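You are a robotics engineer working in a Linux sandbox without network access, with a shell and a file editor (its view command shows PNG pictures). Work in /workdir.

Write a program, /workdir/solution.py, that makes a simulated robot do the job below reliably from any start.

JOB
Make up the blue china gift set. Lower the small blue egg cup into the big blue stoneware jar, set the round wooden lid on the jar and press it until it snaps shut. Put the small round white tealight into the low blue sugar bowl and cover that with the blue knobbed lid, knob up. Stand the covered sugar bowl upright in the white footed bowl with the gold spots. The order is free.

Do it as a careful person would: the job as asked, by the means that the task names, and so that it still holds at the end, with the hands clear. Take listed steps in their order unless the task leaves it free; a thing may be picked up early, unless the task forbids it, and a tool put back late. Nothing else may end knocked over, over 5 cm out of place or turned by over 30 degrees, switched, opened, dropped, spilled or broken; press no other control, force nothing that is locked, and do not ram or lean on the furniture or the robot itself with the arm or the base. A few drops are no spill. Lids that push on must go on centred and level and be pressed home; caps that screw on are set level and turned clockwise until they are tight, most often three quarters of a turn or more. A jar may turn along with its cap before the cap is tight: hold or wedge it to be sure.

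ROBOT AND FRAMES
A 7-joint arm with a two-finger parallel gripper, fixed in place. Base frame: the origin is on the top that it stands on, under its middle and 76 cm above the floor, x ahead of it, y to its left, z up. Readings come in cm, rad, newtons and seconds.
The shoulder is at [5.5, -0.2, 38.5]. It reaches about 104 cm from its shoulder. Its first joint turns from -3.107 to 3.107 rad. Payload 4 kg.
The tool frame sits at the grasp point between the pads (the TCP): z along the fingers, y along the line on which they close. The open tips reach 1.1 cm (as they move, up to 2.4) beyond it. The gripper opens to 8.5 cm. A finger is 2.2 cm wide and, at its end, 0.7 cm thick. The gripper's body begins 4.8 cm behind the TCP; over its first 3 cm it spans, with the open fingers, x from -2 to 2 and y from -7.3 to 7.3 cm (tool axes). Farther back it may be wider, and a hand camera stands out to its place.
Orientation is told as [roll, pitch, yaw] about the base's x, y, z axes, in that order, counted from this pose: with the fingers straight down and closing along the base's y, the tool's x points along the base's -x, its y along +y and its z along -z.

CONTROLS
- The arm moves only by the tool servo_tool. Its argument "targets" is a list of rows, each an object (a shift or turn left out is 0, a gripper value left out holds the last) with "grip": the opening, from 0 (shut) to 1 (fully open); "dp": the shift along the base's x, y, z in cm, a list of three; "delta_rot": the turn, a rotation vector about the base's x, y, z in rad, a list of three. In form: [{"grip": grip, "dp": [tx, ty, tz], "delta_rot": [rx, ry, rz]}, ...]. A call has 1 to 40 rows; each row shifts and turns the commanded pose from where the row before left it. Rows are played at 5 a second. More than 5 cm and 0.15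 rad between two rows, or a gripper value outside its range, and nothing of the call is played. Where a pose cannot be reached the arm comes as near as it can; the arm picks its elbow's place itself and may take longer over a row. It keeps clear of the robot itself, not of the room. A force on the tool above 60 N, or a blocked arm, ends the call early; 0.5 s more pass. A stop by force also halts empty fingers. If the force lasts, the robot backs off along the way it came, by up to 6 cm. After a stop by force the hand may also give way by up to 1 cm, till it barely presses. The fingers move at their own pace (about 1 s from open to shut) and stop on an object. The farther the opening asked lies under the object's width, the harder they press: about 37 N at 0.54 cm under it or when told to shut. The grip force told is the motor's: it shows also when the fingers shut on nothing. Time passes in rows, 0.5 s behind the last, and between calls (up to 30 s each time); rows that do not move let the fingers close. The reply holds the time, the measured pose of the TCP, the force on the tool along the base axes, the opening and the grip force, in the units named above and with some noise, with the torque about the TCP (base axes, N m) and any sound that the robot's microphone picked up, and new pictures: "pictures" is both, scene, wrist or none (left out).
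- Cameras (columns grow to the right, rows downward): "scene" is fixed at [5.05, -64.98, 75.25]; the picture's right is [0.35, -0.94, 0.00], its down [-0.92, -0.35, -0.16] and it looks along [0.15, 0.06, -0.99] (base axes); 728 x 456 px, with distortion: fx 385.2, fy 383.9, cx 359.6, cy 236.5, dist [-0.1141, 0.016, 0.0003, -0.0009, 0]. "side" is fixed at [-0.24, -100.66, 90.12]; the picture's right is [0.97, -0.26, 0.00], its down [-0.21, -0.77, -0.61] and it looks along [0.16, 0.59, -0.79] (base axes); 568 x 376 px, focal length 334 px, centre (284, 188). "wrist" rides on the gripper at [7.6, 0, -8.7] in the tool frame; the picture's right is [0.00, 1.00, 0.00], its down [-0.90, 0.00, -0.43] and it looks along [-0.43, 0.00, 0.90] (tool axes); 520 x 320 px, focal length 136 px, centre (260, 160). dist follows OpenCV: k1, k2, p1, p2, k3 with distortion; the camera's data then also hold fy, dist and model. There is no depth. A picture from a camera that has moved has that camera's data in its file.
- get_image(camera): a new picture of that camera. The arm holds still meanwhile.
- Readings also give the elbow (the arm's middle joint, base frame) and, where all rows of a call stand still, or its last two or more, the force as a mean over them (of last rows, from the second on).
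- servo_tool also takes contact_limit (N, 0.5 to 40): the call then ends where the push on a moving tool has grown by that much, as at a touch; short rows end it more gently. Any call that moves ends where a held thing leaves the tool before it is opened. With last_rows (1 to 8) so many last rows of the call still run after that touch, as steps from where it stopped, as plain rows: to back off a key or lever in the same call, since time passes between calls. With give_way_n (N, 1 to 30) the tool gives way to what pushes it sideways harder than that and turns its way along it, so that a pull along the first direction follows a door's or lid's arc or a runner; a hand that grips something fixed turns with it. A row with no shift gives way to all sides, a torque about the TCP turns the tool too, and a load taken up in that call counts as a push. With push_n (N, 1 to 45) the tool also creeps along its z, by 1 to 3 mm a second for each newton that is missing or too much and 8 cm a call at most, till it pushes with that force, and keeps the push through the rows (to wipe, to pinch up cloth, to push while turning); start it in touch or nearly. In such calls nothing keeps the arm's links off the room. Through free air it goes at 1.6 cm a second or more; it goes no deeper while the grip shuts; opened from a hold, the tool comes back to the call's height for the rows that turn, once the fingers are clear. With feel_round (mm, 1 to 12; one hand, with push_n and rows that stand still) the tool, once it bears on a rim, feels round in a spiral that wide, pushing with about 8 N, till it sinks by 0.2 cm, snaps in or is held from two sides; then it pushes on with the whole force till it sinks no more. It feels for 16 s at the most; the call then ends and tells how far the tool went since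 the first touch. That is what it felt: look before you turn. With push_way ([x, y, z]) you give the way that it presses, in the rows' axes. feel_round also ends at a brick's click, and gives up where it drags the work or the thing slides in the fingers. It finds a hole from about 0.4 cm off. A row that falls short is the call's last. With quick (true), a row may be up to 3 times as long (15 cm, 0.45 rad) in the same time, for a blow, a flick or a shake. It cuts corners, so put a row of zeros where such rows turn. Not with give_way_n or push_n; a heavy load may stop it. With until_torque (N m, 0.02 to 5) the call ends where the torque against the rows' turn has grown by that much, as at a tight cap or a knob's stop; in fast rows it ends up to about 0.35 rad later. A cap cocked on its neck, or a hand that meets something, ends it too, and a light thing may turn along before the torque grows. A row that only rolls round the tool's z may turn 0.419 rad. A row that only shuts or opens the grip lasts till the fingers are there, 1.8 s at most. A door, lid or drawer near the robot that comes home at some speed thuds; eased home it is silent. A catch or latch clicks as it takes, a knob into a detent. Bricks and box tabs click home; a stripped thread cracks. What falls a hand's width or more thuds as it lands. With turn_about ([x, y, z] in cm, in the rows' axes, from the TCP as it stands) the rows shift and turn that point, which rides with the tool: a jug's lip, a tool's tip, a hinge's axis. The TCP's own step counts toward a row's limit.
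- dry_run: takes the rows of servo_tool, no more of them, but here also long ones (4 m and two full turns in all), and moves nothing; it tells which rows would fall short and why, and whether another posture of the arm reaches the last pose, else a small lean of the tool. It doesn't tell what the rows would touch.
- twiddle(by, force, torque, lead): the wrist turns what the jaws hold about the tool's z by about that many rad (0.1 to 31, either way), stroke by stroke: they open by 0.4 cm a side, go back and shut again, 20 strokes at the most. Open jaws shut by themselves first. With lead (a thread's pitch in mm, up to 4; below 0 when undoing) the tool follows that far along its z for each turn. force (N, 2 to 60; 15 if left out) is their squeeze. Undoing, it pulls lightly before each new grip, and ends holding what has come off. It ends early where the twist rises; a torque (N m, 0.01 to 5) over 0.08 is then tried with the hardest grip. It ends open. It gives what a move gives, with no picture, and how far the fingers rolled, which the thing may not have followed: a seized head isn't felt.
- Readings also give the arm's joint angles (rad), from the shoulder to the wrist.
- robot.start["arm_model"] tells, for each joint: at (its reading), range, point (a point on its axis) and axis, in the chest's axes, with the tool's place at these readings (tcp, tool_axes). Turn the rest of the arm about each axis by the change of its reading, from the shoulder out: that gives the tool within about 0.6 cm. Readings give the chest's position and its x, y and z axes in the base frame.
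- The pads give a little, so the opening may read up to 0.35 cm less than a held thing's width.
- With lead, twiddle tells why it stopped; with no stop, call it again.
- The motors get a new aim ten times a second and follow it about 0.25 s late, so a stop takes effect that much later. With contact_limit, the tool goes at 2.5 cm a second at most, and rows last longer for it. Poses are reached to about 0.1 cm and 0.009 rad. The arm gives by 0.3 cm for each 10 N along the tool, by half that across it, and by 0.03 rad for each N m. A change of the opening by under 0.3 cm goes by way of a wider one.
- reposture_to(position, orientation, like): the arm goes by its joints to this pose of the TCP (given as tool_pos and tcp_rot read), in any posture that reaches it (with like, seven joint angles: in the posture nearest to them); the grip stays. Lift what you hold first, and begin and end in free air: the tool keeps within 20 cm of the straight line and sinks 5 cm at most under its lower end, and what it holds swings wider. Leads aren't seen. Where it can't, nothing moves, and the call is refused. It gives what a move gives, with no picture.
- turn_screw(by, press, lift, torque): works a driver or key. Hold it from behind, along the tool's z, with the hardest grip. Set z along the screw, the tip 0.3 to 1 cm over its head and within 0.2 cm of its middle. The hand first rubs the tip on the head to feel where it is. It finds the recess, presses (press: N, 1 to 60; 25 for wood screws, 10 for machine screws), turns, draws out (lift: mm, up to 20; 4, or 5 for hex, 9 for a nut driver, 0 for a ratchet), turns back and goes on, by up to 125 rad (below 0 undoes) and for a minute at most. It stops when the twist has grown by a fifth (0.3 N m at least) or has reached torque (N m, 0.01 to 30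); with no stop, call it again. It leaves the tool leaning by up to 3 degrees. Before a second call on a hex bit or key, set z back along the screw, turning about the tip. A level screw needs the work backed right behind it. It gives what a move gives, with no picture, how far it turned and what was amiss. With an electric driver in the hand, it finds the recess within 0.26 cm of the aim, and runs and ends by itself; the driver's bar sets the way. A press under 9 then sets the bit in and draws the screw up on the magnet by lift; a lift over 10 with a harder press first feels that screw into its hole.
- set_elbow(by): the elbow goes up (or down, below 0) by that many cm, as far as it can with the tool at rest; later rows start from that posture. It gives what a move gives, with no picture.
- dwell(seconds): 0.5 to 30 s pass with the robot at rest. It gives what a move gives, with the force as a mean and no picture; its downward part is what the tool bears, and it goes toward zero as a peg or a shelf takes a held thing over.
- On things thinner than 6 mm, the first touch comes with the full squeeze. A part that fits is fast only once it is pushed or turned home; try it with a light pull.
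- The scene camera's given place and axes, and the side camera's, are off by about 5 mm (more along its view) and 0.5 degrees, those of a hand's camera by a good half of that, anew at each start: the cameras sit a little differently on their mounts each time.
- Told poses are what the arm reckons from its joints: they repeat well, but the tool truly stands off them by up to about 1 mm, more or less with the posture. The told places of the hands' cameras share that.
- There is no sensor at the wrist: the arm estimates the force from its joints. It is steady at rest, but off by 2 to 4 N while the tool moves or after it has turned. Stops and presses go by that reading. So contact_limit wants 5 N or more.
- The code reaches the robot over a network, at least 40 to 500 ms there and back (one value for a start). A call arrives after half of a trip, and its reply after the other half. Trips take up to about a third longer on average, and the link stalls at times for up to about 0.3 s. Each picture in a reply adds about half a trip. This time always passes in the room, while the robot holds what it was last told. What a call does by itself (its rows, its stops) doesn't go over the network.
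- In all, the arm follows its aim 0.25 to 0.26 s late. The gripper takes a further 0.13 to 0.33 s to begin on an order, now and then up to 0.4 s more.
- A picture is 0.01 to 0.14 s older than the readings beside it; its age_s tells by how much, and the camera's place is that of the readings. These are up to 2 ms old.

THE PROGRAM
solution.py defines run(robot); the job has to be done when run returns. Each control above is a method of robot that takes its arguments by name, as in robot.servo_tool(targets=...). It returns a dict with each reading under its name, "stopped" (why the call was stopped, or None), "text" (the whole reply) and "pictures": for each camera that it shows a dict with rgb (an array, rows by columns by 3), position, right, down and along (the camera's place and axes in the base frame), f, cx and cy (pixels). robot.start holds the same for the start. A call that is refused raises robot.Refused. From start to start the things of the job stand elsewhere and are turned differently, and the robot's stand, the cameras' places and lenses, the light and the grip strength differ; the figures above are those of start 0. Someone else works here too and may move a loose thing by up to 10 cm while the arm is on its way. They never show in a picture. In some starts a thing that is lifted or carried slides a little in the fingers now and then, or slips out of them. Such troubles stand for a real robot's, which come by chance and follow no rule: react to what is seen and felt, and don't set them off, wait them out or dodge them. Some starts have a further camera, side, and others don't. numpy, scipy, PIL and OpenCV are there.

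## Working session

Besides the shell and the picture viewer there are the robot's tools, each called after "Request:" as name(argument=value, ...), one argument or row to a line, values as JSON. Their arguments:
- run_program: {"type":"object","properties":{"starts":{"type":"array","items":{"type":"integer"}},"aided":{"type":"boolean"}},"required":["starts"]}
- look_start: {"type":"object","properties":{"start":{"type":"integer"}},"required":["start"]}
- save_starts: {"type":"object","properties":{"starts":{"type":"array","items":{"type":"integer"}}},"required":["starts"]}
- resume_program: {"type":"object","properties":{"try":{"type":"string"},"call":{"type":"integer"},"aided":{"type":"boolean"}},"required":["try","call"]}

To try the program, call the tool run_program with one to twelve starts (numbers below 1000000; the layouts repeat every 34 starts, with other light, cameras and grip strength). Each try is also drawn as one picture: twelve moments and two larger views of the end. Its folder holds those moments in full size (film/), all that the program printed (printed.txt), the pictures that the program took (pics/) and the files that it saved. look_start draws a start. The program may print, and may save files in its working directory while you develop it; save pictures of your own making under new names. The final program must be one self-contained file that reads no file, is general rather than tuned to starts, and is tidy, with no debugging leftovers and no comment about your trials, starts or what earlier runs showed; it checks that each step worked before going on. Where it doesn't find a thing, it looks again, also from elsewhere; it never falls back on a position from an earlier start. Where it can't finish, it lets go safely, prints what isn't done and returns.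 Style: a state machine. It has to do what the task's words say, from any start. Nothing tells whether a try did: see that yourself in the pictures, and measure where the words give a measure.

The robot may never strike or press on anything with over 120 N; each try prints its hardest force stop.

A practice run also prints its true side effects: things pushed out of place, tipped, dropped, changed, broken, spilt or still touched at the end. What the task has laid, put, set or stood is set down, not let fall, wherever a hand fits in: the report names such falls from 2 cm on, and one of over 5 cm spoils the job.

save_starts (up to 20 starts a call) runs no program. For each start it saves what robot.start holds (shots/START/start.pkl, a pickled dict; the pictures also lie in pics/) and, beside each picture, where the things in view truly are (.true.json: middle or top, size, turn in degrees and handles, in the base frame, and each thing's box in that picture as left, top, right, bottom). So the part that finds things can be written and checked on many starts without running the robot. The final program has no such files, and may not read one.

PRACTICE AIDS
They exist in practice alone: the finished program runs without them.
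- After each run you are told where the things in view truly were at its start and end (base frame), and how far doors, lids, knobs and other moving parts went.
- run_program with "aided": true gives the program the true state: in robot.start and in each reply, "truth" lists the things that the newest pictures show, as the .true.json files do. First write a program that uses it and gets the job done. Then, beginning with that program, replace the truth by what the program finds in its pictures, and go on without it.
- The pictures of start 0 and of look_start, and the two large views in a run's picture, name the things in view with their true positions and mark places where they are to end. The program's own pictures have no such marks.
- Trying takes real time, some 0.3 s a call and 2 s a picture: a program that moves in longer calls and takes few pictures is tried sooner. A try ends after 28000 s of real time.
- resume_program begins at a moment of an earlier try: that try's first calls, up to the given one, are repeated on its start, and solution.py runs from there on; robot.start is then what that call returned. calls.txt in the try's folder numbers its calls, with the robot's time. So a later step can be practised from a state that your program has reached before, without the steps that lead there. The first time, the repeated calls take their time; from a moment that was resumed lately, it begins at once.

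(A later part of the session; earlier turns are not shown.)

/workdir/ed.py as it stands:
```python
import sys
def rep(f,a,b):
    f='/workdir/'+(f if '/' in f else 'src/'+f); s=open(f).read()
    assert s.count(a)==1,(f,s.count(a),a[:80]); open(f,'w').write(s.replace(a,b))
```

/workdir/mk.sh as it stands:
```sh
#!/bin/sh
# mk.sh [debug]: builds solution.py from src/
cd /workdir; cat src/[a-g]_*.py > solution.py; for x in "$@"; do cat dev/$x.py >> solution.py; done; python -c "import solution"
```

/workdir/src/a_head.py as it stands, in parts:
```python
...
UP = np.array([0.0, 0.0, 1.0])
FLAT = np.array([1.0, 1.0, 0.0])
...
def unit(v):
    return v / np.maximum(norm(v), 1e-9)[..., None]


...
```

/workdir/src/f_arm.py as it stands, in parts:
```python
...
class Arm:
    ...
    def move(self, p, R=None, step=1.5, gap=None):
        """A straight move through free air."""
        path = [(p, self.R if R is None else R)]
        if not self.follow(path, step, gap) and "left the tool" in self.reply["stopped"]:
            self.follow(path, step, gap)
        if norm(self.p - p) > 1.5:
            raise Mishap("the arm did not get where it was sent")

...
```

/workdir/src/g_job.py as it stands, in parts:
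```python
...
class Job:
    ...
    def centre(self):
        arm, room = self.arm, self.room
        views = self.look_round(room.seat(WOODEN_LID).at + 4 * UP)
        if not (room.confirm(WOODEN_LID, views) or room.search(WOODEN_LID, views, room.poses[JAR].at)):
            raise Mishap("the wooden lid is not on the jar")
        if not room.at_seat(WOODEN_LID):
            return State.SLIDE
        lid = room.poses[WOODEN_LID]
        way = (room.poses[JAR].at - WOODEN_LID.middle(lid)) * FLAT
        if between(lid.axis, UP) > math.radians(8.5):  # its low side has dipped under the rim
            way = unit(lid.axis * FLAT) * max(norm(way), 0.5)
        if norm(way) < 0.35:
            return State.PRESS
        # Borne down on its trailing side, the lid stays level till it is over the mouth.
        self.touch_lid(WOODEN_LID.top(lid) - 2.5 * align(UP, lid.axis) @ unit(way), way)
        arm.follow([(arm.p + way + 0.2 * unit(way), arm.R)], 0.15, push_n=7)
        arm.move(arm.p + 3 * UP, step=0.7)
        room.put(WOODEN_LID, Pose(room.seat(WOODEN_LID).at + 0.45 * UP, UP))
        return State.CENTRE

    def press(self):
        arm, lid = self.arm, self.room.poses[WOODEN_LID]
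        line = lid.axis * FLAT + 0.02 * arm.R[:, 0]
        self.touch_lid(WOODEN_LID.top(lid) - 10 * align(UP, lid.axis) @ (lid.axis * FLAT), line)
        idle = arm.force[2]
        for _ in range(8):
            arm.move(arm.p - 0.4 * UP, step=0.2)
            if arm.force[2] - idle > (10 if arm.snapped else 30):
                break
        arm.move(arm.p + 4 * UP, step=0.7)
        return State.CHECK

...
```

Request:
run_program(
  starts=[1,3,5],
  aided=true,
)

```text
start 1: the program ran to its end; ended at 212 s after 95 calls; force stops 0; side effects: none; picture: runs/016_start1/film.png
truly, at the start (base frame, cm): blue egg cup middle [-0.4, 24.5, 3.1], turned -57.0 degrees; stoneware jar middle [47.5, 6.2, 6.1], turned -5.0 degrees; tealight middle [57.0, 4.9, 0.9], turned 79.0 degrees; sugar bowl middle [71.5, 25.7, 3.3], turned 62.0 degrees; sugar bowl lid middle [57.2, 24.2, 1.8], turned -97.0 degrees; footed bowl middle [76.3, 2.2, 3.4], turned 180.0 degrees; woven basket middle [42.8, -16.9, 8.7], turned -180.0 degrees; plastic wrap middle [57.9, -16.3, 3.8]; fringed towel middle [42.5, -16.2, 2.0], its own corners [[48.6, -22.1, 2.3], [36.3, -22.2, 1.6], [36.4, -22.9, 3.7], [48.6, -22.5, 3.3]], 26% lying open; espresso cup middle [57.9, -15.2, 3.7], turned 180.0 degrees; towel tassel middle [34.1, -21.6, 1.8]; round wooden tray middle [42.0, -16.7, 1.1], turned 180.0 degrees; towel tassel middle [33.7, -19.7, 2.1]; towel tassel middle [33.6, -18.2, 2.2]; towel tassel middle [33.6, -16.5, 2.2]; square saucer middle [57.8, -16.3, 0.7], turned -178.0 degrees
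truly, at the end (base frame, cm): blue egg cup middle [-0.4, 24.5, 3.1], turned -57.0 degrees; stoneware jar middle [47.5, 6.2, 6.1], turned -5.0 degrees; tealight middle [57.0, 4.9, 0.9], turned 79.0 degrees; sugar bowl middle [71.5, 25.7, 3.3], turned 62.0 degrees; sugar bowl lid middle [57.2, 24.2, 1.8], turned -97.0 degrees; footed bowl middle [76.3, 2.2, 3.4], turned 180.0 degrees; lid middle [47.5, 6.2, 12.6], turned -177.0 degrees; driftwood lamp middle [30.7, 1.1, 4.3], turned 88.0 degrees; woven basket middle [42.8, -16.9, 8.7], turned -180.0 degrees; towel tassel middle [34.7, -10.2, 2.2]; towel tassel middle [34.2, -11.4, 1.8]; towel tassel middle [33.7, -13.1, 2.0]; fringed towel middle [42.5, -16.2, 2.0], its own corners [[48.6, -22.1, 2.3], [36.3, -22.2, 1.6], [36.4, -22.9, 3.7], [48.6, -22.5, 3.3]], 26% lying open; towel tassel middle [33.6, -14.6, 2.2]; plastic wrap middle [57.9, -16.3, 3.8]; towel tassel middle [33.6, -16.5, 2.2]
truly, parts that move: parcel scale tare button slides from 0 (shut) to 2 (open) mm: -0 at the start, -0 to -0 on the way, -0 at the end; purse flap turns from 0 (shut) to 165 (open) degrees: 165 at the start, 165 to 165 on the way, 165 at the end; lamp switch slides from 0 (shut) to 7 (open) mm: 0 at the start, 0 to 0 on the way, 0 at the end
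The gift set is made up.

start 3: the program ran to its end; ended at 246 s after 137 calls; force stops 0; side effects: none; picture: runs/016_start3/film.png
truly, at the start (base frame, cm): blue egg cup middle [11.9, 24.7, 3.1], turned -135.0 degrees; stoneware jar middle [57.3, 7.6, 6.1], turned 178.0 degrees; tealight middle [61.6, -2.0, 0.9], turned -176.0 degrees; sugar bowl middle [67.4, 22.4, 3.3], turned -144.0 degrees; sugar bowl lid middle [53.2, 23.4, 1.8], turned -130.0 degrees; footed bowl middle [76.3, 2.3, 3.4], turned -180.0 degrees; lid middle [35.0, 20.0, 1.4], turned 180.0 degrees
truly, at the end (base frame, cm): blue egg cup middle [11.9, 24.7, 3.1], turned -135.0 degrees; stoneware jar middle [57.4, 7.6, 6.1], turned 178.0 degrees; tealight middle [61.6, -2.0, 0.9], turned -176.0 degrees; sugar bowl middle [67.4, 22.4, 3.3], turned -144.0 degrees; sugar bowl lid middle [53.2, 23.4, 1.8], turned -130.0 degrees; footed bowl middle [76.3, 2.3, 3.4], turned -180.0 degrees; lid middle [57.4, 7.6, 12.7], turned 178.0 degrees; plastic wrap middle [57.9, -16.3, 3.8]; espresso cup middle [57.9, -15.1, 3.7], turned -180.0 degrees; woven basket middle [42.8, -16.9, 8.7], turned -180.0 degrees; square saucer middle [57.8, -16.3, 0.7], turned -178.0 degrees; fringed towel middle [42.5, -16.1, 2.0], its own corners [[48.6, -22.0, 2.3], [36.3, -22.2, 1.6], [36.4, -22.9, 3.7], [48.6, -22.5, 3.3]], 26% lying open; beaded purse middle [73.9, -15.5, 0.7], turned 177.0 degrees; round wooden tray middle [42.0, -16.6, 1.1], turned 180.0 degrees; towel tassel middle [34.7, -10.1, 2.2]; towel tassel middle [34.2, -11.3, 1.8]
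truly, parts that move: lamp switch slides from 0 (shut) to 7 (open) mm: 0 at the start, 0 to 0 on the way, 0 at the end; purse flap turns from 0 (shut) to 165 (open) degrees: 165 at the start, 165 to 165 on the way, 165 at the end
The gift set is made up.

start 5: the program ran to its end; ended at 169 s after 93 calls; force stops 0; side effects: none; picture: runs/016_start5/film.png
truly, at the start (base frame, cm): blue egg cup middle [17.5, 23.8, 3.1], turned 148.0 degrees; stoneware jar middle [50.7, 4.0, 6.1], turned 56.0 degrees; tealight middle [63.6, -2.9, 0.9], turned 45.0 degrees; sugar bowl middle [70.9, 19.3, 3.3], turned -12.0 degrees; sugar bowl lid middle [48.2, 21.1, 1.8], turned -167.0 degrees; footed bowl middle [76.3, 2.3, 3.4], turned -180.0 degrees; lid middle [35.0, 20.0, 1.4], turned 180.0 degrees
truly, at the end (base frame, cm): blue egg cup middle [17.5, 23.8, 3.1], turned 148.0 degrees; stoneware jar middle [50.7, 4.0, 6.1], turned 57.0 degrees; tealight middle [63.6, -2.9, 0.9], turned 45.0 degrees; sugar bowl middle [70.9, 19.3, 3.3], turned -12.0 degrees; sugar bowl lid middle [48.2, 21.1, 1.8], turned -167.0 degrees; footed bowl middle [76.3, 2.3, 3.4], turned -180.0 degrees; lid middle [50.7, 4.0, 12.6], turned 179.0 degrees; driftwood lamp middle [30.6, 1.1, 4.3], turned 88.0 degrees; woven basket middle [42.8, -16.9, 8.7], turned -180.0 degrees; towel tassel middle [34.7, -10.1, 2.2]; towel tassel middle [34.2, -11.3, 1.8]; towel tassel middle [33.7, -13.1, 2.0]; fringed towel middle [42.5, -16.1, 2.0], its own corners [[48.6, -22.0, 2.3], [36.3, -22.2, 1.6], [36.4, -22.9, 3.7], [48.6, -22.5, 3.3]], 26% lying open; towel tassel middle [33.6, -14.6, 2.2]; plastic wrap middle [57.9, -16.3, 3.8]; towel tassel middle [33.6, -16.5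, 2.2]
truly, parts that move: lamp switch slides from 0 (shut) to 7 (open) mm: 0 at the start, 0 to 0 on the way, 0 at the end; purse flap turns from 0 (shut) to 165 (open) degrees: 165 at the start, 165 to 165 on the way, 165 at the end
The gift set is made up.
```

```bash
cd /workdir && for s in 1 3 5; do echo "--- $s"; sed -n '/== CENTRE/,$p' runs/016_start$s/log.txt | grep -v -e '^   pic' -e ', 2[0-9]\.[0-9]*\] F' | cut -c1-150 | head -40; done
```

```text
--- 1
== CENTRE wooden lid cpu 23
   confirm True merit 0.79 view 1.00 wooden lid [46.53  8.45 13.53] tilt 0.3 | err [-0.17  0.05 -0.07] true tilt 0
   missing False merit 0.78 view 0.88 wooden lid [46.53  8.45 13.53] tilt 0.3 | err [-0.17  0.05 -0.07] true tilt 0
     #57 servo 21 L t 145.6 [45.61, 10.8, 17.11] F [-0.5, -1.1, 0.7] gap 4.24 in row 20: the force on the tool changed 
     #58 servo 18  t 150.1 [46.51, 8.68, 17.09] F [-0.7, 3.4, 10.1] gap 4.28  
     #59 servo 5  t 151.9 [46.51, 8.51, 19.77] F [0.2, -0.6, -1.1] gap 4.24  
== CENTRE wooden lid cpu 24
   confirm True merit 0.83 view 1.00 wooden lid [47.13  6.89 13.45] tilt 9.7 | err [-0.07  0.09 -0.05] true tilt 10
   missing False merit 0.64 view 0.88 wooden lid [47.13  6.89 13.45] tilt 9.7 | err [-0.07  0.09 -0.05] true tilt 10
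     #68 servo 23 L t 166.5 [46.48, 9.16, 17.12] F [-0.7, 1.0, 0.1] gap 4.24 in row 23: the force on the tool changed 
     #69 servo 7  t 168.8 [46.72, 8.53, 17.1] F [1.6, 3.2, 6.9] gap 4.28  
     #70 servo 5  t 170.7 [46.71, 8.28, 19.85] F [-0.7, -0.1, -0.3] gap 4.24  
== CENTRE wooden lid cpu 24
   confirm True merit 0.93 view 1.00 wooden lid [47.35  6.33 13.26] tilt 7.3 | err [-0.15  0.03 -0.04] true tilt 8
== PRESS wooden lid cpu 25
   missing False merit 0.68 view 0.81 wooden lid [47.35  6.33 13.26] tilt 7.3 | err [-0.15  0.03 -0.04] true tilt 8
     #79 servo 23 L t 184.9 [46.93, 7.33, 17.06] F [-1.2, 0.2, 3.1] gap 4.24 in row 21: the force on the tool changed 
     #80 servo 3  t 186.4 [46.98, 7.34, 17.04] F [0.4, 0.2, 7.8] gap 4.28  
     #81 servo 3  t 187.9 [47.03, 7.34, 17.0] F [-0.5, -0.3, 14.9] gap 4.37  
     #82 servo 3  t 189.4 [47.18, 7.37, 16.88] F [-1.7, -0.2, 21.7] gap 4.47  
     #83 servo 3  t 190.9 [47.2, 7.37, 16.86] F [-2.2, -0.8, 26.8] gap 4.51  
     #84 servo 3  t 192.3 [47.27, 7.39, 16.77] F [-0.5, 0.3, 35.5] gap 4.64  
     #85 servo 6  t 193.9 [46.83, 7.3, 16.41] F [0.1, -0.6, -0.4] gap 4.16 in row 4: the held thing left the tool;  {'heard': 'snap'}
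== CHECK wooden lid cpu 25
   follow_up unsure ['jar'] stale []
   confirm True merit 0.95 view 1.00 wooden lid [47.4   6.23 12.57] tilt 0.8 | err [-0.1   0.03 -0.03] true tilt 0
   misfit [ 0.03 -0.13  0.84]
== CHOOSE wooden lid cpu 25
== FINISH wooden lid cpu 25
     #95 servo 1  t 211.7 [43.16, 7.66, 30.06] F [-0.3, -0.4, 0.7] gap 8.53  
!! The gift set is made up.
mount [-0.15 -0.14 -0.25 -0.    0.01  0.  ]
--- 3
== CENTRE wooden lid cpu 23
   confirm True merit 0.85 view 1.00 wooden lid [56.59  9.89 13.5 ] tilt 0.5 | err [ 0.09  0.09 -0.1 ] true tilt 0
   missing False merit 0.68 view 0.88 wooden lid [56.59  9.89 13.5 ] tilt 0.5 | err [ 0.09  0.09 -0.1 ] true tilt 0
     #56 servo 21 L t 126.5 [55.69, 12.26, 17.22] F [-0.2, -0.3, 1.2] gap 4.24 in row 19: the force on the tool changed 
     #57 servo 17  t 130.6 [56.67, 10.27, 17.21] F [-1.8, 5.7, 8.2] gap 4.28  
     #58 servo 5  t 132.3 [56.62, 9.93, 19.8] F [1.1, 0.8, -0.5] gap 4.24  
== CENTRE wooden lid cpu 24
   confirm True merit 0.85 view 1.00 wooden lid [57.29  8.21 13.41] tilt 9.1 | err [0.09 0.11 0.01] true tilt 9
   missing False merit 0.86 view 0.75 wooden lid [57.29  8.21 13.41] tilt 9.1 | err [0.09 0.11 0.01] true tilt 9
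     #67 servo 23 L t 145.8 [57.15, 10.44, 17.22] F [0.2, -0.3, 1.2] gap 4.24 in row 22: the force on the tool changed 
     #68 servo 5  t 147.4 [57.29, 9.88, 17.25] F [0.8, 1.2, 7.0] gap 4.28  
     #69 servo 5  t 149.9 [57.22, 9.77, 19.72] F [0.1, -0.6, -0.2] gap 4.24  
== CENTRE wooden lid cpu 25
   confirm True merit 0.99 view 1.00 wooden lid [57.36  7.84 13.21] tilt 7.0 | err [0.06 0.14 0.01] true tilt 7
== PRESS wooden lid cpu 25
   missing False merit 0.84 view 0.81 wooden lid [57.36  7.84 13.21] tilt 7.0 | err [0.06 0.14 0.01] true tilt 7
     #78 servo 23 L t 163.3 [57.08, 8.91, 17.16] F [0.9, 1.3, 1.3] gap 4.24 in row 21: the force on the tool changed 
     #79 servo 3  t 164.6 [57.12, 8.91, 17.13] F [-1.0, 0.7, 7.0] gap 4.32  
     #80 servo 3  t 165.8 [57.17, 8.89, 17.12] F [-1.3, 1.6, 12.4] gap 4.36  
     #81 servo 3  t 168.5 [57.25, 8.89, 17.09] F [-3.4, 1.3, 19.0] gap 4.32  
     #82 servo 3  t 169.8 [57.44, 8.89, 16.96] F [-2.3, -1.0, 23.2] gap 4.4  
     #83 servo 3  t 171.1 [57.46, 8.87, 16.94] F [-4.0, -0.2, 31.1] gap 4.4  
     #84 servo 3  t 172.4 [57.5, 8.86, 16.93] F [-5.1, -0.4, 36.1] gap 4.48  
     #85 servo 6  t 174.0 [57.13, 8.8, 17.12] F [1.1, 1.7, 0.5] gap 4.48 in row 5: the held thing left the tool;  
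== CHECK wooden lid cpu 25
   follow_up unsure ['jar'] stale []
   confirm True merit 0.96 view 1.00 wooden lid [57.41  7.78 13.11] tilt 6.4 | err [ 0.11  0.08 -0.09] true tilt 6
   misfit [0.23 0.42 6.38]
== CHOOSE wooden lid cpu 26
== CENTRE wooden lid cpu 26
   confirm True merit 0.93 view 1.00 wooden lid [57.35  7.75 13.11] tilt 5.4 | err [ 0.05  0.05 -0.09] true tilt 6
== PRESS wooden lid cpu 26
   missing False merit 0.81 view 0.81 wooden lid [57.35  7.75 13.11] tilt 5.4 | err [ 0.05  0.05 -0.09] true tilt 6
     #101 servo 23 L t 193.0 [57.45, 8.47, 17.06] F [-0.3, -1.4, 1.9] gap 4.2 in row 21: the force on the tool changed 
     #102 servo 3  t 194.3 [57.48, 8.48, 17.04] F [-2.3, -2.2, 7.6] gap 4.24  
     #103 servo 3  t 195.5 [57.5, 8.48, 17.02] F [-2.4, -1.7, 13.1] gap 4.28  
     #104 servo 3  t 196.8 [57.55, 8.47, 17.0] F [-4.3, -1.7, 20.0] gap 4.32  
     #105 servo 3  t 198.0 [57.62, 8.46, 16.88] F [-7.4, -2.2, 27.4] gap 4.44  
     #106 servo 3  t 199.8 [57.64, 8.44, 16.87] F [-9.7, -2.9, 33.6] gap 4.44  
     #107 servo 6  t 201.3 [57.49, 8.56, 17.0] F [1.2, -0.1, -0.6] gap 5.08 in row 5: the held thing left the tool;  
--- 5
== CENTRE wooden lid cpu 21
   confirm True merit 0.78 view 1.00 wooden lid [49.87  6.02 13.53] tilt 0.4 | err [ 0.07  0.02 -0.07] true tilt 0
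   missing False merit 0.78 view 0.88 wooden lid [49.87  6.02 13.53] tilt 0.4 | err [ 0.07  0.02 -0.07] true tilt 0
     #56 servo 21 L t 116.5 [48.8, 8.39, 17.17] F [1.2, -1.7, 2.8] gap 4.24 in row 18: the force on the tool changed 
     #57 servo 16  t 120.3 [49.79, 6.31, 17.15] F [-2.9, 4.1, 8.0] gap 4.28  
     #58 servo 5  t 121.9 [49.9, 6.14, 19.93] F [0.4, -1.7, -0.6] gap 4.24  
== CENTRE wooden lid cpu 22
   confirm True merit 0.90 view 1.00 wooden lid [50.29  5.01 13.5 ] tilt 1.1 | err [ 0.09  0.01 -0.1 ] true tilt 0
   missing False merit 0.83 view 0.88 wooden lid [50.29  5.01 13.5 ] tilt 1.1 | err [ 0.09  0.01 -0.1 ] true tilt 0
     #67 servo 24 L t 133.2 [49.27, 7.27, 17.16] F [-0.1, 0.5, 2.3] gap 4.24 in row 21: the force on the tool changed 
     #68 servo 9  t 135.6 [49.83, 6.28, 17.19] F [-2.2, 6.6, 7.9] gap 4.24  
     #69 servo 5  t 137.2 [49.86, 6.04, 19.95] F [-1.1, 0.7, -0.6] gap 4.24  
== CENTRE wooden lid cpu 23
   confirm True merit 0.78 view 1.00 wooden lid [50.75  4.12 13.28] tilt 7.4 | err [ 0.05  0.02 -0.02] true tilt 7
== PRESS wooden lid cpu 23
   missing False merit 0.64 view 0.81 wooden lid [50.75  4.12 13.28] tilt 7.4 | err [ 0.05  0.02 -0.02] true tilt 7
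     #78 servo 23 L t 148.4 [50.31, 5.07, 17.1] F [-0.6, 0.2, 1.9] gap 4.24 in row 21: the force on the tool changed 
     #79 servo 3  t 149.6 [50.34, 5.08, 17.07] F [-2.2, -0.2, 8.8] gap 4.28  
     #80 servo 3  t 150.8 [50.36, 5.08, 17.05] F [-1.9, -0.7, 14.4] gap 4.32  
     #81 servo 3  t 152.0 [50.29, 5.07, 16.18] F [-0.7, 0.6, 7.9] gap 4.24  {'heard': 'snap'}
     #82 servo 3  t 153.2 [50.31, 5.08, 16.17] F [-2.4, 0.6, 16.8] gap 4.32  
     #83 servo 6  t 154.4 [50.24, 5.05, 16.42] F [1.2, 2.1, 0.7] gap 4.24 in row 3: the held thing left the tool;  
== CHECK wooden lid cpu 23
   follow_up unsure ['jar'] stale []
   confirm True merit 0.96 view 1.00 wooden lid [50.79  4.02 12.59] tilt 0.7 | err [ 0.09  0.02 -0.01] true tilt 0
   misfit [ 0.05 -0.11  0.71]
== CHOOSE wooden lid cpu 24
== FINISH wooden lid cpu 24
!! The gift set is made up.
mount [0.09 0.11 0.05 0.   0.   0.  ]
```

```bash
cd /workdir && python - <<'EOF'
from ed import rep
rep('g_job.py','''arm.p + way + 0.2 * unit(way), arm.R)], 0.15, push_n=7)''','''arm.p + 1.2 * way + 0.4 * unit(way), arm.R)], 0.15, push_n=8)''')
rep('g_job.py','''            arm.move(arm.p - 0.4 * UP, step=0.2)
''','''            arm.move(arm.p - 0.35 * UP + (not arm.snapped) * 1.5 * lid.axis * FLAT, step=0.2)
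''')
EOF
./mk.sh debug lidonly
```

```text
(no output)
```

Request:
run_program(
  starts=[1,3,7],
  aided=true,
)

```text
start 1: the program ran to its end; ended at 190 s after 81 calls; force stops 0; side effects: none; picture: runs/017_start1/film.png
truly, at the start (base frame, cm): blue egg cup middle [-0.4, 24.5, 3.1], turned -57.0 degrees; stoneware jar middle [47.5, 6.2, 6.1], turned -5.0 degrees; tealight middle [57.0, 4.9, 0.9], turned 79.0 degrees; sugar bowl middle [71.5, 25.7, 3.3], turned 62.0 degrees; sugar bowl lid middle [57.2, 24.2, 1.8], turned -97.0 degrees; footed bowl middle [76.3, 2.2, 3.4], turned 180.0 degrees; woven basket middle [42.8, -16.9, 8.7], turned -180.0 degrees; plastic wrap middle [57.9, -16.3, 3.8]; fringed towel middle [42.5, -16.2, 2.0], its own corners [[48.6, -22.1, 2.3], [36.3, -22.2, 1.6], [36.4, -22.9, 3.7], [48.6, -22.5, 3.3]], 26% lying open; espresso cup middle [57.9, -15.2, 3.7], turned 180.0 degrees; towel tassel middle [34.1, -21.6, 1.8]; round wooden tray middle [42.0, -16.7, 1.1], turned 180.0 degrees; towel tassel middle [33.7, -19.7, 2.1]; towel tassel middle [33.6, -18.2, 2.2]; towel tassel middle [33.6, -16.5, 2.2]; square saucer middle [57.8, -16.3, 0.7], turned -178.0 degrees
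truly, at the end (base frame, cm): blue egg cup middle [-0.4, 24.5, 3.1], turned -57.0 degrees; stoneware jar middle [47.5, 6.2, 6.1], turned -5.0 degrees; tealight middle [57.0, 4.9, 0.9], turned 79.0 degrees; sugar bowl middle [71.5, 25.7, 3.3], turned 62.0 degrees; sugar bowl lid middle [57.2, 24.2, 1.8], turned -97.0 degrees; footed bowl middle [76.3, 2.2, 3.4], turned 180.0 degrees; lid middle [47.5, 6.2, 12.7], turned -179.0 degrees; driftwood lamp middle [30.7, 1.1, 4.3], turned 88.0 degrees; woven basket middle [42.8, -16.9, 8.7], turned -180.0 degrees; towel tassel middle [34.7, -10.2, 2.2]; towel tassel middle [34.2, -11.4, 1.8]; towel tassel middle [33.7, -13.1, 2.0]; fringed towel middle [42.5, -16.2, 2.0], its own corners [[48.6, -22.1, 2.3], [36.3, -22.2, 1.6], [36.4, -22.9, 3.7], [48.6, -22.5, 3.3]], 26% lying open; towel tassel middle [33.6, -14.6, 2.2]; plastic wrap middle [57.9, -16.3, 3.8]; towel tassel middle [33.6, -16.5, 2.2]
truly, parts that move: parcel scale tare button slides from 0 (shut) to 2 (open) mm: -0 at the start, -0 to -0 on the way, -0 at the end; purse flap turns from 0 (shut) to 165 (open) degrees: 165 at the start, 165 to 165 on the way, 165 at the end; lamp switch slides from 0 (shut) to 7 (open) mm: 0 at the start, 0 to 0 on the way, 0 at the end
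The gift set is made up.

start 3: the program ran to its end; ended at 166 s after 80 calls; force stops 0; side effects: none; picture: runs/017_start3/film.png
truly, at the start (base frame, cm): blue egg cup middle [11.9, 24.7, 3.1], turned -135.0 degrees; stoneware jar middle [57.3, 7.6, 6.1], turned 178.0 degrees; tealight middle [61.6, -2.0, 0.9], turned -176.0 degrees; sugar bowl middle [67.4, 22.4, 3.3], turned -144.0 degrees; sugar bowl lid middle [53.2, 23.4, 1.8], turned -130.0 degrees; footed bowl middle [76.3, 2.3, 3.4], turned -180.0 degrees; lid middle [35.0, 20.0, 1.4], turned 180.0 degrees
truly, at the end (base frame, cm): blue egg cup middle [11.9, 24.7, 3.1], turned -135.0 degrees; stoneware jar middle [57.3, 7.6, 6.1], turned 178.0 degrees; tealight middle [61.6, -2.0, 0.9], turned -176.0 degrees; sugar bowl middle [67.4, 22.4, 3.3], turned -144.0 degrees; sugar bowl lid middle [53.2, 23.4, 1.8], turned -130.0 degrees; footed bowl middle [76.3, 2.3, 3.4], turned -180.0 degrees; lid middle [57.3, 7.6, 12.7], turned -180.0 degrees; driftwood lamp middle [30.6, 1.1, 4.3], turned 88.0 degrees; woven basket middle [42.8, -16.9, 8.7], turned -180.0 degrees; plastic wrap middle [57.9, -16.3, 3.8]; towel tassel middle [34.7, -10.1, 2.2]; espresso cup middle [57.9, -15.1, 3.7], turned -180.0 degrees; towel tassel middle [34.2, -11.3, 1.8]; fringed towel middle [42.5, -16.1, 2.0], its own corners [[48.6, -22.0, 2.3], [36.3, -22.2, 1.6], [36.4, -22.9, 3.7], [48.6, -22.5, 3.3]], 26% lying open; square saucer middle [57.8, -16.3, 0.7], turned -178.0 degrees; round wooden tray middle [42.0, -16.6, 1.1], turned 180.0 degrees
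truly, parts that move: lamp switch slides from 0 (shut) to 7 (open) mm: 0 at the start, 0 to 0 on the way, 0 at the end; purse flap turns from 0 (shut) to 165 (open) degrees: 165 at the start, 165 to 165 on the way, 165 at the end
The gift set is made up.

start 7: the program ran to its end; ended at 184 s after 81 calls; force stops 0; side effects: none; picture: runs/017_start7/film.png
truly, at the start (base frame, cm): blue egg cup middle [16.4, 20.5, 3.1], turned -14.0 degrees; stoneware jar middle [49.8, 1.8, 6.1], turned 83.0 degrees; tealight middle [65.7, 1.7, 0.9], turned -73.0 degrees; sugar bowl middle [80.9, 26.4, 3.3], turned -174.0 degrees; sugar bowl lid middle [47.6, 24.1, 1.8], turned 52.0 degrees; footed bowl middle [76.3, 2.2, 3.4], turned 180.0 degrees; woven basket middle [42.8, -16.9, 8.7], turned -180.0 degrees; plastic wrap middle [57.9, -16.3, 3.8]; espresso cup middle [57.9, -15.2, 3.7], turned 180.0 degrees; square saucer middle [57.8, -16.3, 0.7], turned -178.0 degrees; fringed towel middle [42.5, -16.2, 2.0], its own corners [[48.6, -22.1, 2.3], [36.3, -22.2, 1.6], [36.4, -22.9, 3.7], [48.6, -22.5, 3.3]], 26% lying open; round wooden tray middle [42.0, -16.7, 1.1], turned 180.0 degrees; towel tassel middle [34.7, -10.2, 2.2]; towel tassel middle [34.2, -11.4, 1.8]; towel tassel middle [33.7, -13.1, 2.0]; towel tassel middle [33.6, -14.6, 2.2]
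truly, at the end (base frame, cm): blue egg cup middle [16.4, 20.5, 3.1], turned -14.0 degrees; stoneware jar middle [49.8, 1.8, 6.1], turned 83.0 degrees; tealight middle [65.7, 1.7, 0.9], turned -73.0 degrees; sugar bowl middle [80.9, 26.4, 3.3], turned -174.0 degrees; sugar bowl lid middle [47.6, 24.1, 1.8], turned 52.0 degrees; footed bowl middle [76.3, 2.2, 3.4], turned 180.0 degrees; lid middle [49.8, 1.8, 12.7], turned -179.0 degrees; driftwood lamp middle [30.7, 1.1, 4.3], turned 88.0 degrees; woven basket middle [42.8, -16.9, 8.7], turned -180.0 degrees; towel tassel middle [34.7, -10.2, 2.2]; towel tassel middle [34.2, -11.4, 1.8]; towel tassel middle [33.7, -13.1, 2.0]; fringed towel middle [42.5, -16.2, 2.0], its own corners [[48.6, -22.1, 2.3], [36.3, -22.2, 1.6], [36.4, -22.9, 3.7], [48.6, -22.5, 3.3]], 26% lying open; towel tassel middle [33.6, -14.6, 2.2]; plastic wrap middle [57.9, -16.3, 3.8]; round wooden tray middle [42.0, -16.7, 1.1], turned 180.0 degrees
truly, parts that move: lamp switch slides from 0 (shut) to 7 (open) mm: 0 at the start, 0 to 0 on the way, 0 at the end
The gift set is made up.
```

```bash
cd /workdir && for s in 1 3 7; do echo "--- $s"; sed -n '/== CENTRE/,$p' runs/017_start$s/log.txt | grep -v -e '^   pic' -e ', 2[0-9]\.[0-9]*\] F' -e missing -e CHOOSE -e FINISH -e follow -e mount| cut -c1-150 | head -30; done
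```

```text
--- 1
== CENTRE wooden lid cpu 22
   confirm True merit 0.83 view 1.00 wooden lid [46.49  8.4  13.53] tilt 0.2 | err [-0.11 -0.   -0.07] true tilt 0
     #57 servo 22 L t 145.8 [45.57, 10.58, 17.11] F [0.2, -0.9, 0.9] gap 4.24 in row 20: the force on the tool changed 
     #58 servo 22  t 151.1 [46.9, 7.57, 16.74] F [-1.4, -0.1, -0.2] gap 4.2  
     #59 servo 5  t 152.9 [46.96, 7.62, 19.83] F [1.1, -1.2, -1.2] gap 4.2  
== CENTRE wooden lid cpu 22
   confirm True merit 0.94 view 1.00 wooden lid [47.38  6.22 12.66] tilt 0.8 | err [-0.12  0.02 -0.04] true tilt 0
== PRESS wooden lid cpu 23
     #68 servo 24 L t 167.4 [47.32, 6.3, 16.27] F [0.1, 1.2, -1.0] gap 4.24 in row 24: the force on the tool changed {'heard': 'snap'}
     #69 servo 2  t 168.7 [47.35, 6.31, 16.26] F [-0.5, 0.2, 7.8] gap 4.28  
     #70 servo 2  t 170.0 [47.41, 6.33, 16.26] F [-0.9, -0.5, 13.9] gap 4.37  
     #71 servo 6  t 171.4 [47.38, 6.33, 16.58] F [-1.0, -0.1, -1.7] gap 4.2 in row 3: the held thing left the tool;  
== CHECK wooden lid cpu 23
   confirm True merit 0.97 view 1.00 wooden lid [47.39  6.22 12.68] tilt 0.7 | err [-0.11  0.02 -0.02] true tilt 0
   misfit [ 0.04 -0.02  0.73]
     #80 repos 0  t 187.7 [43.17, 7.69, 30.01] F [0.5, -1.1, -2.0] gap 4.2  
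     #81 servo 1  t 189.5 [43.18, 7.69, 30.02] F [0.7, -0.8, -2.2] gap 8.53  
!! The gift set is made up.
--- 3
== CENTRE wooden lid cpu 23
   confirm True merit 0.91 view 1.00 wooden lid [56.51  9.85 13.5 ] tilt 0.4 | err [ 0.01  0.05 -0.1 ] true tilt 0
     #56 servo 21 L t 127.2 [55.64, 12.22, 17.22] F [-0.3, -1.1, 1.0] gap 4.24 in row 19: the force on the tool changed 
     #57 servo 21  t 132.1 [56.85, 9.54, 17.08] F [-0.6, 3.3, 6.6] gap 4.32  
     #58 servo 5  t 133.7 [56.67, 9.32, 19.66] F [-1.2, 0.7, -1.8] gap 4.24  
== CENTRE wooden lid cpu 24
   confirm True merit 0.96 view 1.00 wooden lid [57.38  7.75 12.67] tilt 0.8 | err [ 0.08  0.15 -0.03] true tilt 0
== PRESS wooden lid cpu 24
     #67 servo 24 L t 146.4 [57.34, 7.73, 16.35] F [-1.5, 0.3, 1.6] gap 4.24 in row 23: the force on the tool changed {'heard': 'snap'}
     #68 servo 2  t 147.4 [57.36, 7.75, 16.33] F [-2.5, 0.0, 8.5] gap 4.28  
     #69 servo 2  t 149.1 [57.42, 7.77, 16.37] F [-3.4, -0.4, 13.5] gap 4.24  
     #70 servo 6  t 150.4 [57.23, 7.78, 16.64] F [-0.3, -0.7, -0.2] gap 4.16 in row 3: the held thing left the tool;  
== CHECK wooden lid cpu 24
   confirm True merit 0.99 view 1.00 wooden lid [57.44  7.73 12.7 ] tilt 0.6 | err [0.14 0.13 0.  ] true tilt 0
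   misfit [0.11 0.   0.63]
     #79 repos 0  t 163.8 [49.97, 8.47, 30.06] F [-0.7, 0.3, -0.8] gap 4.16  
     #80 servo 1  t 165.4 [49.97, 8.47, 30.06] F [-1.1, 0.4, -0.7] gap 8.52  
!! The gift set is made up.
--- 7
== CENTRE wooden lid cpu 18
   confirm True merit 0.79 view 1.00 wooden lid [49.2   3.57 13.58] tilt 0.1 | err [-0.    0.07 -0.02] true tilt 0
     #57 servo 21 L t 141.0 [48.33, 5.97, 17.15] F [0.4, 0.7, 0.4] gap 4.21 in row 20: the force on the tool changed 
     #58 servo 18  t 145.5 [49.24, 3.45, 16.58] F [-0.7, 1.0, -1.0] gap 4.15  
     #59 servo 5  t 147.6 [49.26, 3.42, 19.52] F [0.7, 0.3, -2.3] gap 4.15  
== CENTRE wooden lid cpu 18
   confirm True merit 0.87 view 1.00 wooden lid [49.81  1.84 12.73] tilt 0.8 | err [0.01 0.04 0.03] true tilt 0
== PRESS wooden lid cpu 19
     #68 servo 23 L t 161.7 [49.74, 1.96, 16.32] F [1.3, -0.7, 1.3] gap 4.15 in row 21: the force on the tool changed {'heard': 'snap'}
     #69 servo 2  t 163.0 [49.79, 1.97, 16.3] F [0.1, -1.6, 7.9] gap 4.23  
     #70 servo 2  t 164.3 [49.83, 1.99, 16.26] F [-1.9, -1.6, 14.2] gap 4.35  
     #71 servo 6  t 165.8 [49.84, 1.97, 16.58] F [-1.1, -0.9, -0.6] gap 4.15 in row 3: the held thing left the tool;  
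== CHECK wooden lid cpu 19
   confirm True merit 0.89 view 1.00 wooden lid [49.83  1.86 12.75] tilt 0.6 | err [0.03 0.06 0.05] true tilt 0
   misfit [0.04 0.05 0.56]
!! The gift set is made up.
```

```bash
cd /workdir && python - <<'EOF'
from ed import rep
rep('g_job.py','''(10 if arm.snapped else 30)''','''(15 if arm.snapped else 30)''')
EOF
./mk.sh debug
```

```text
(no output)
```

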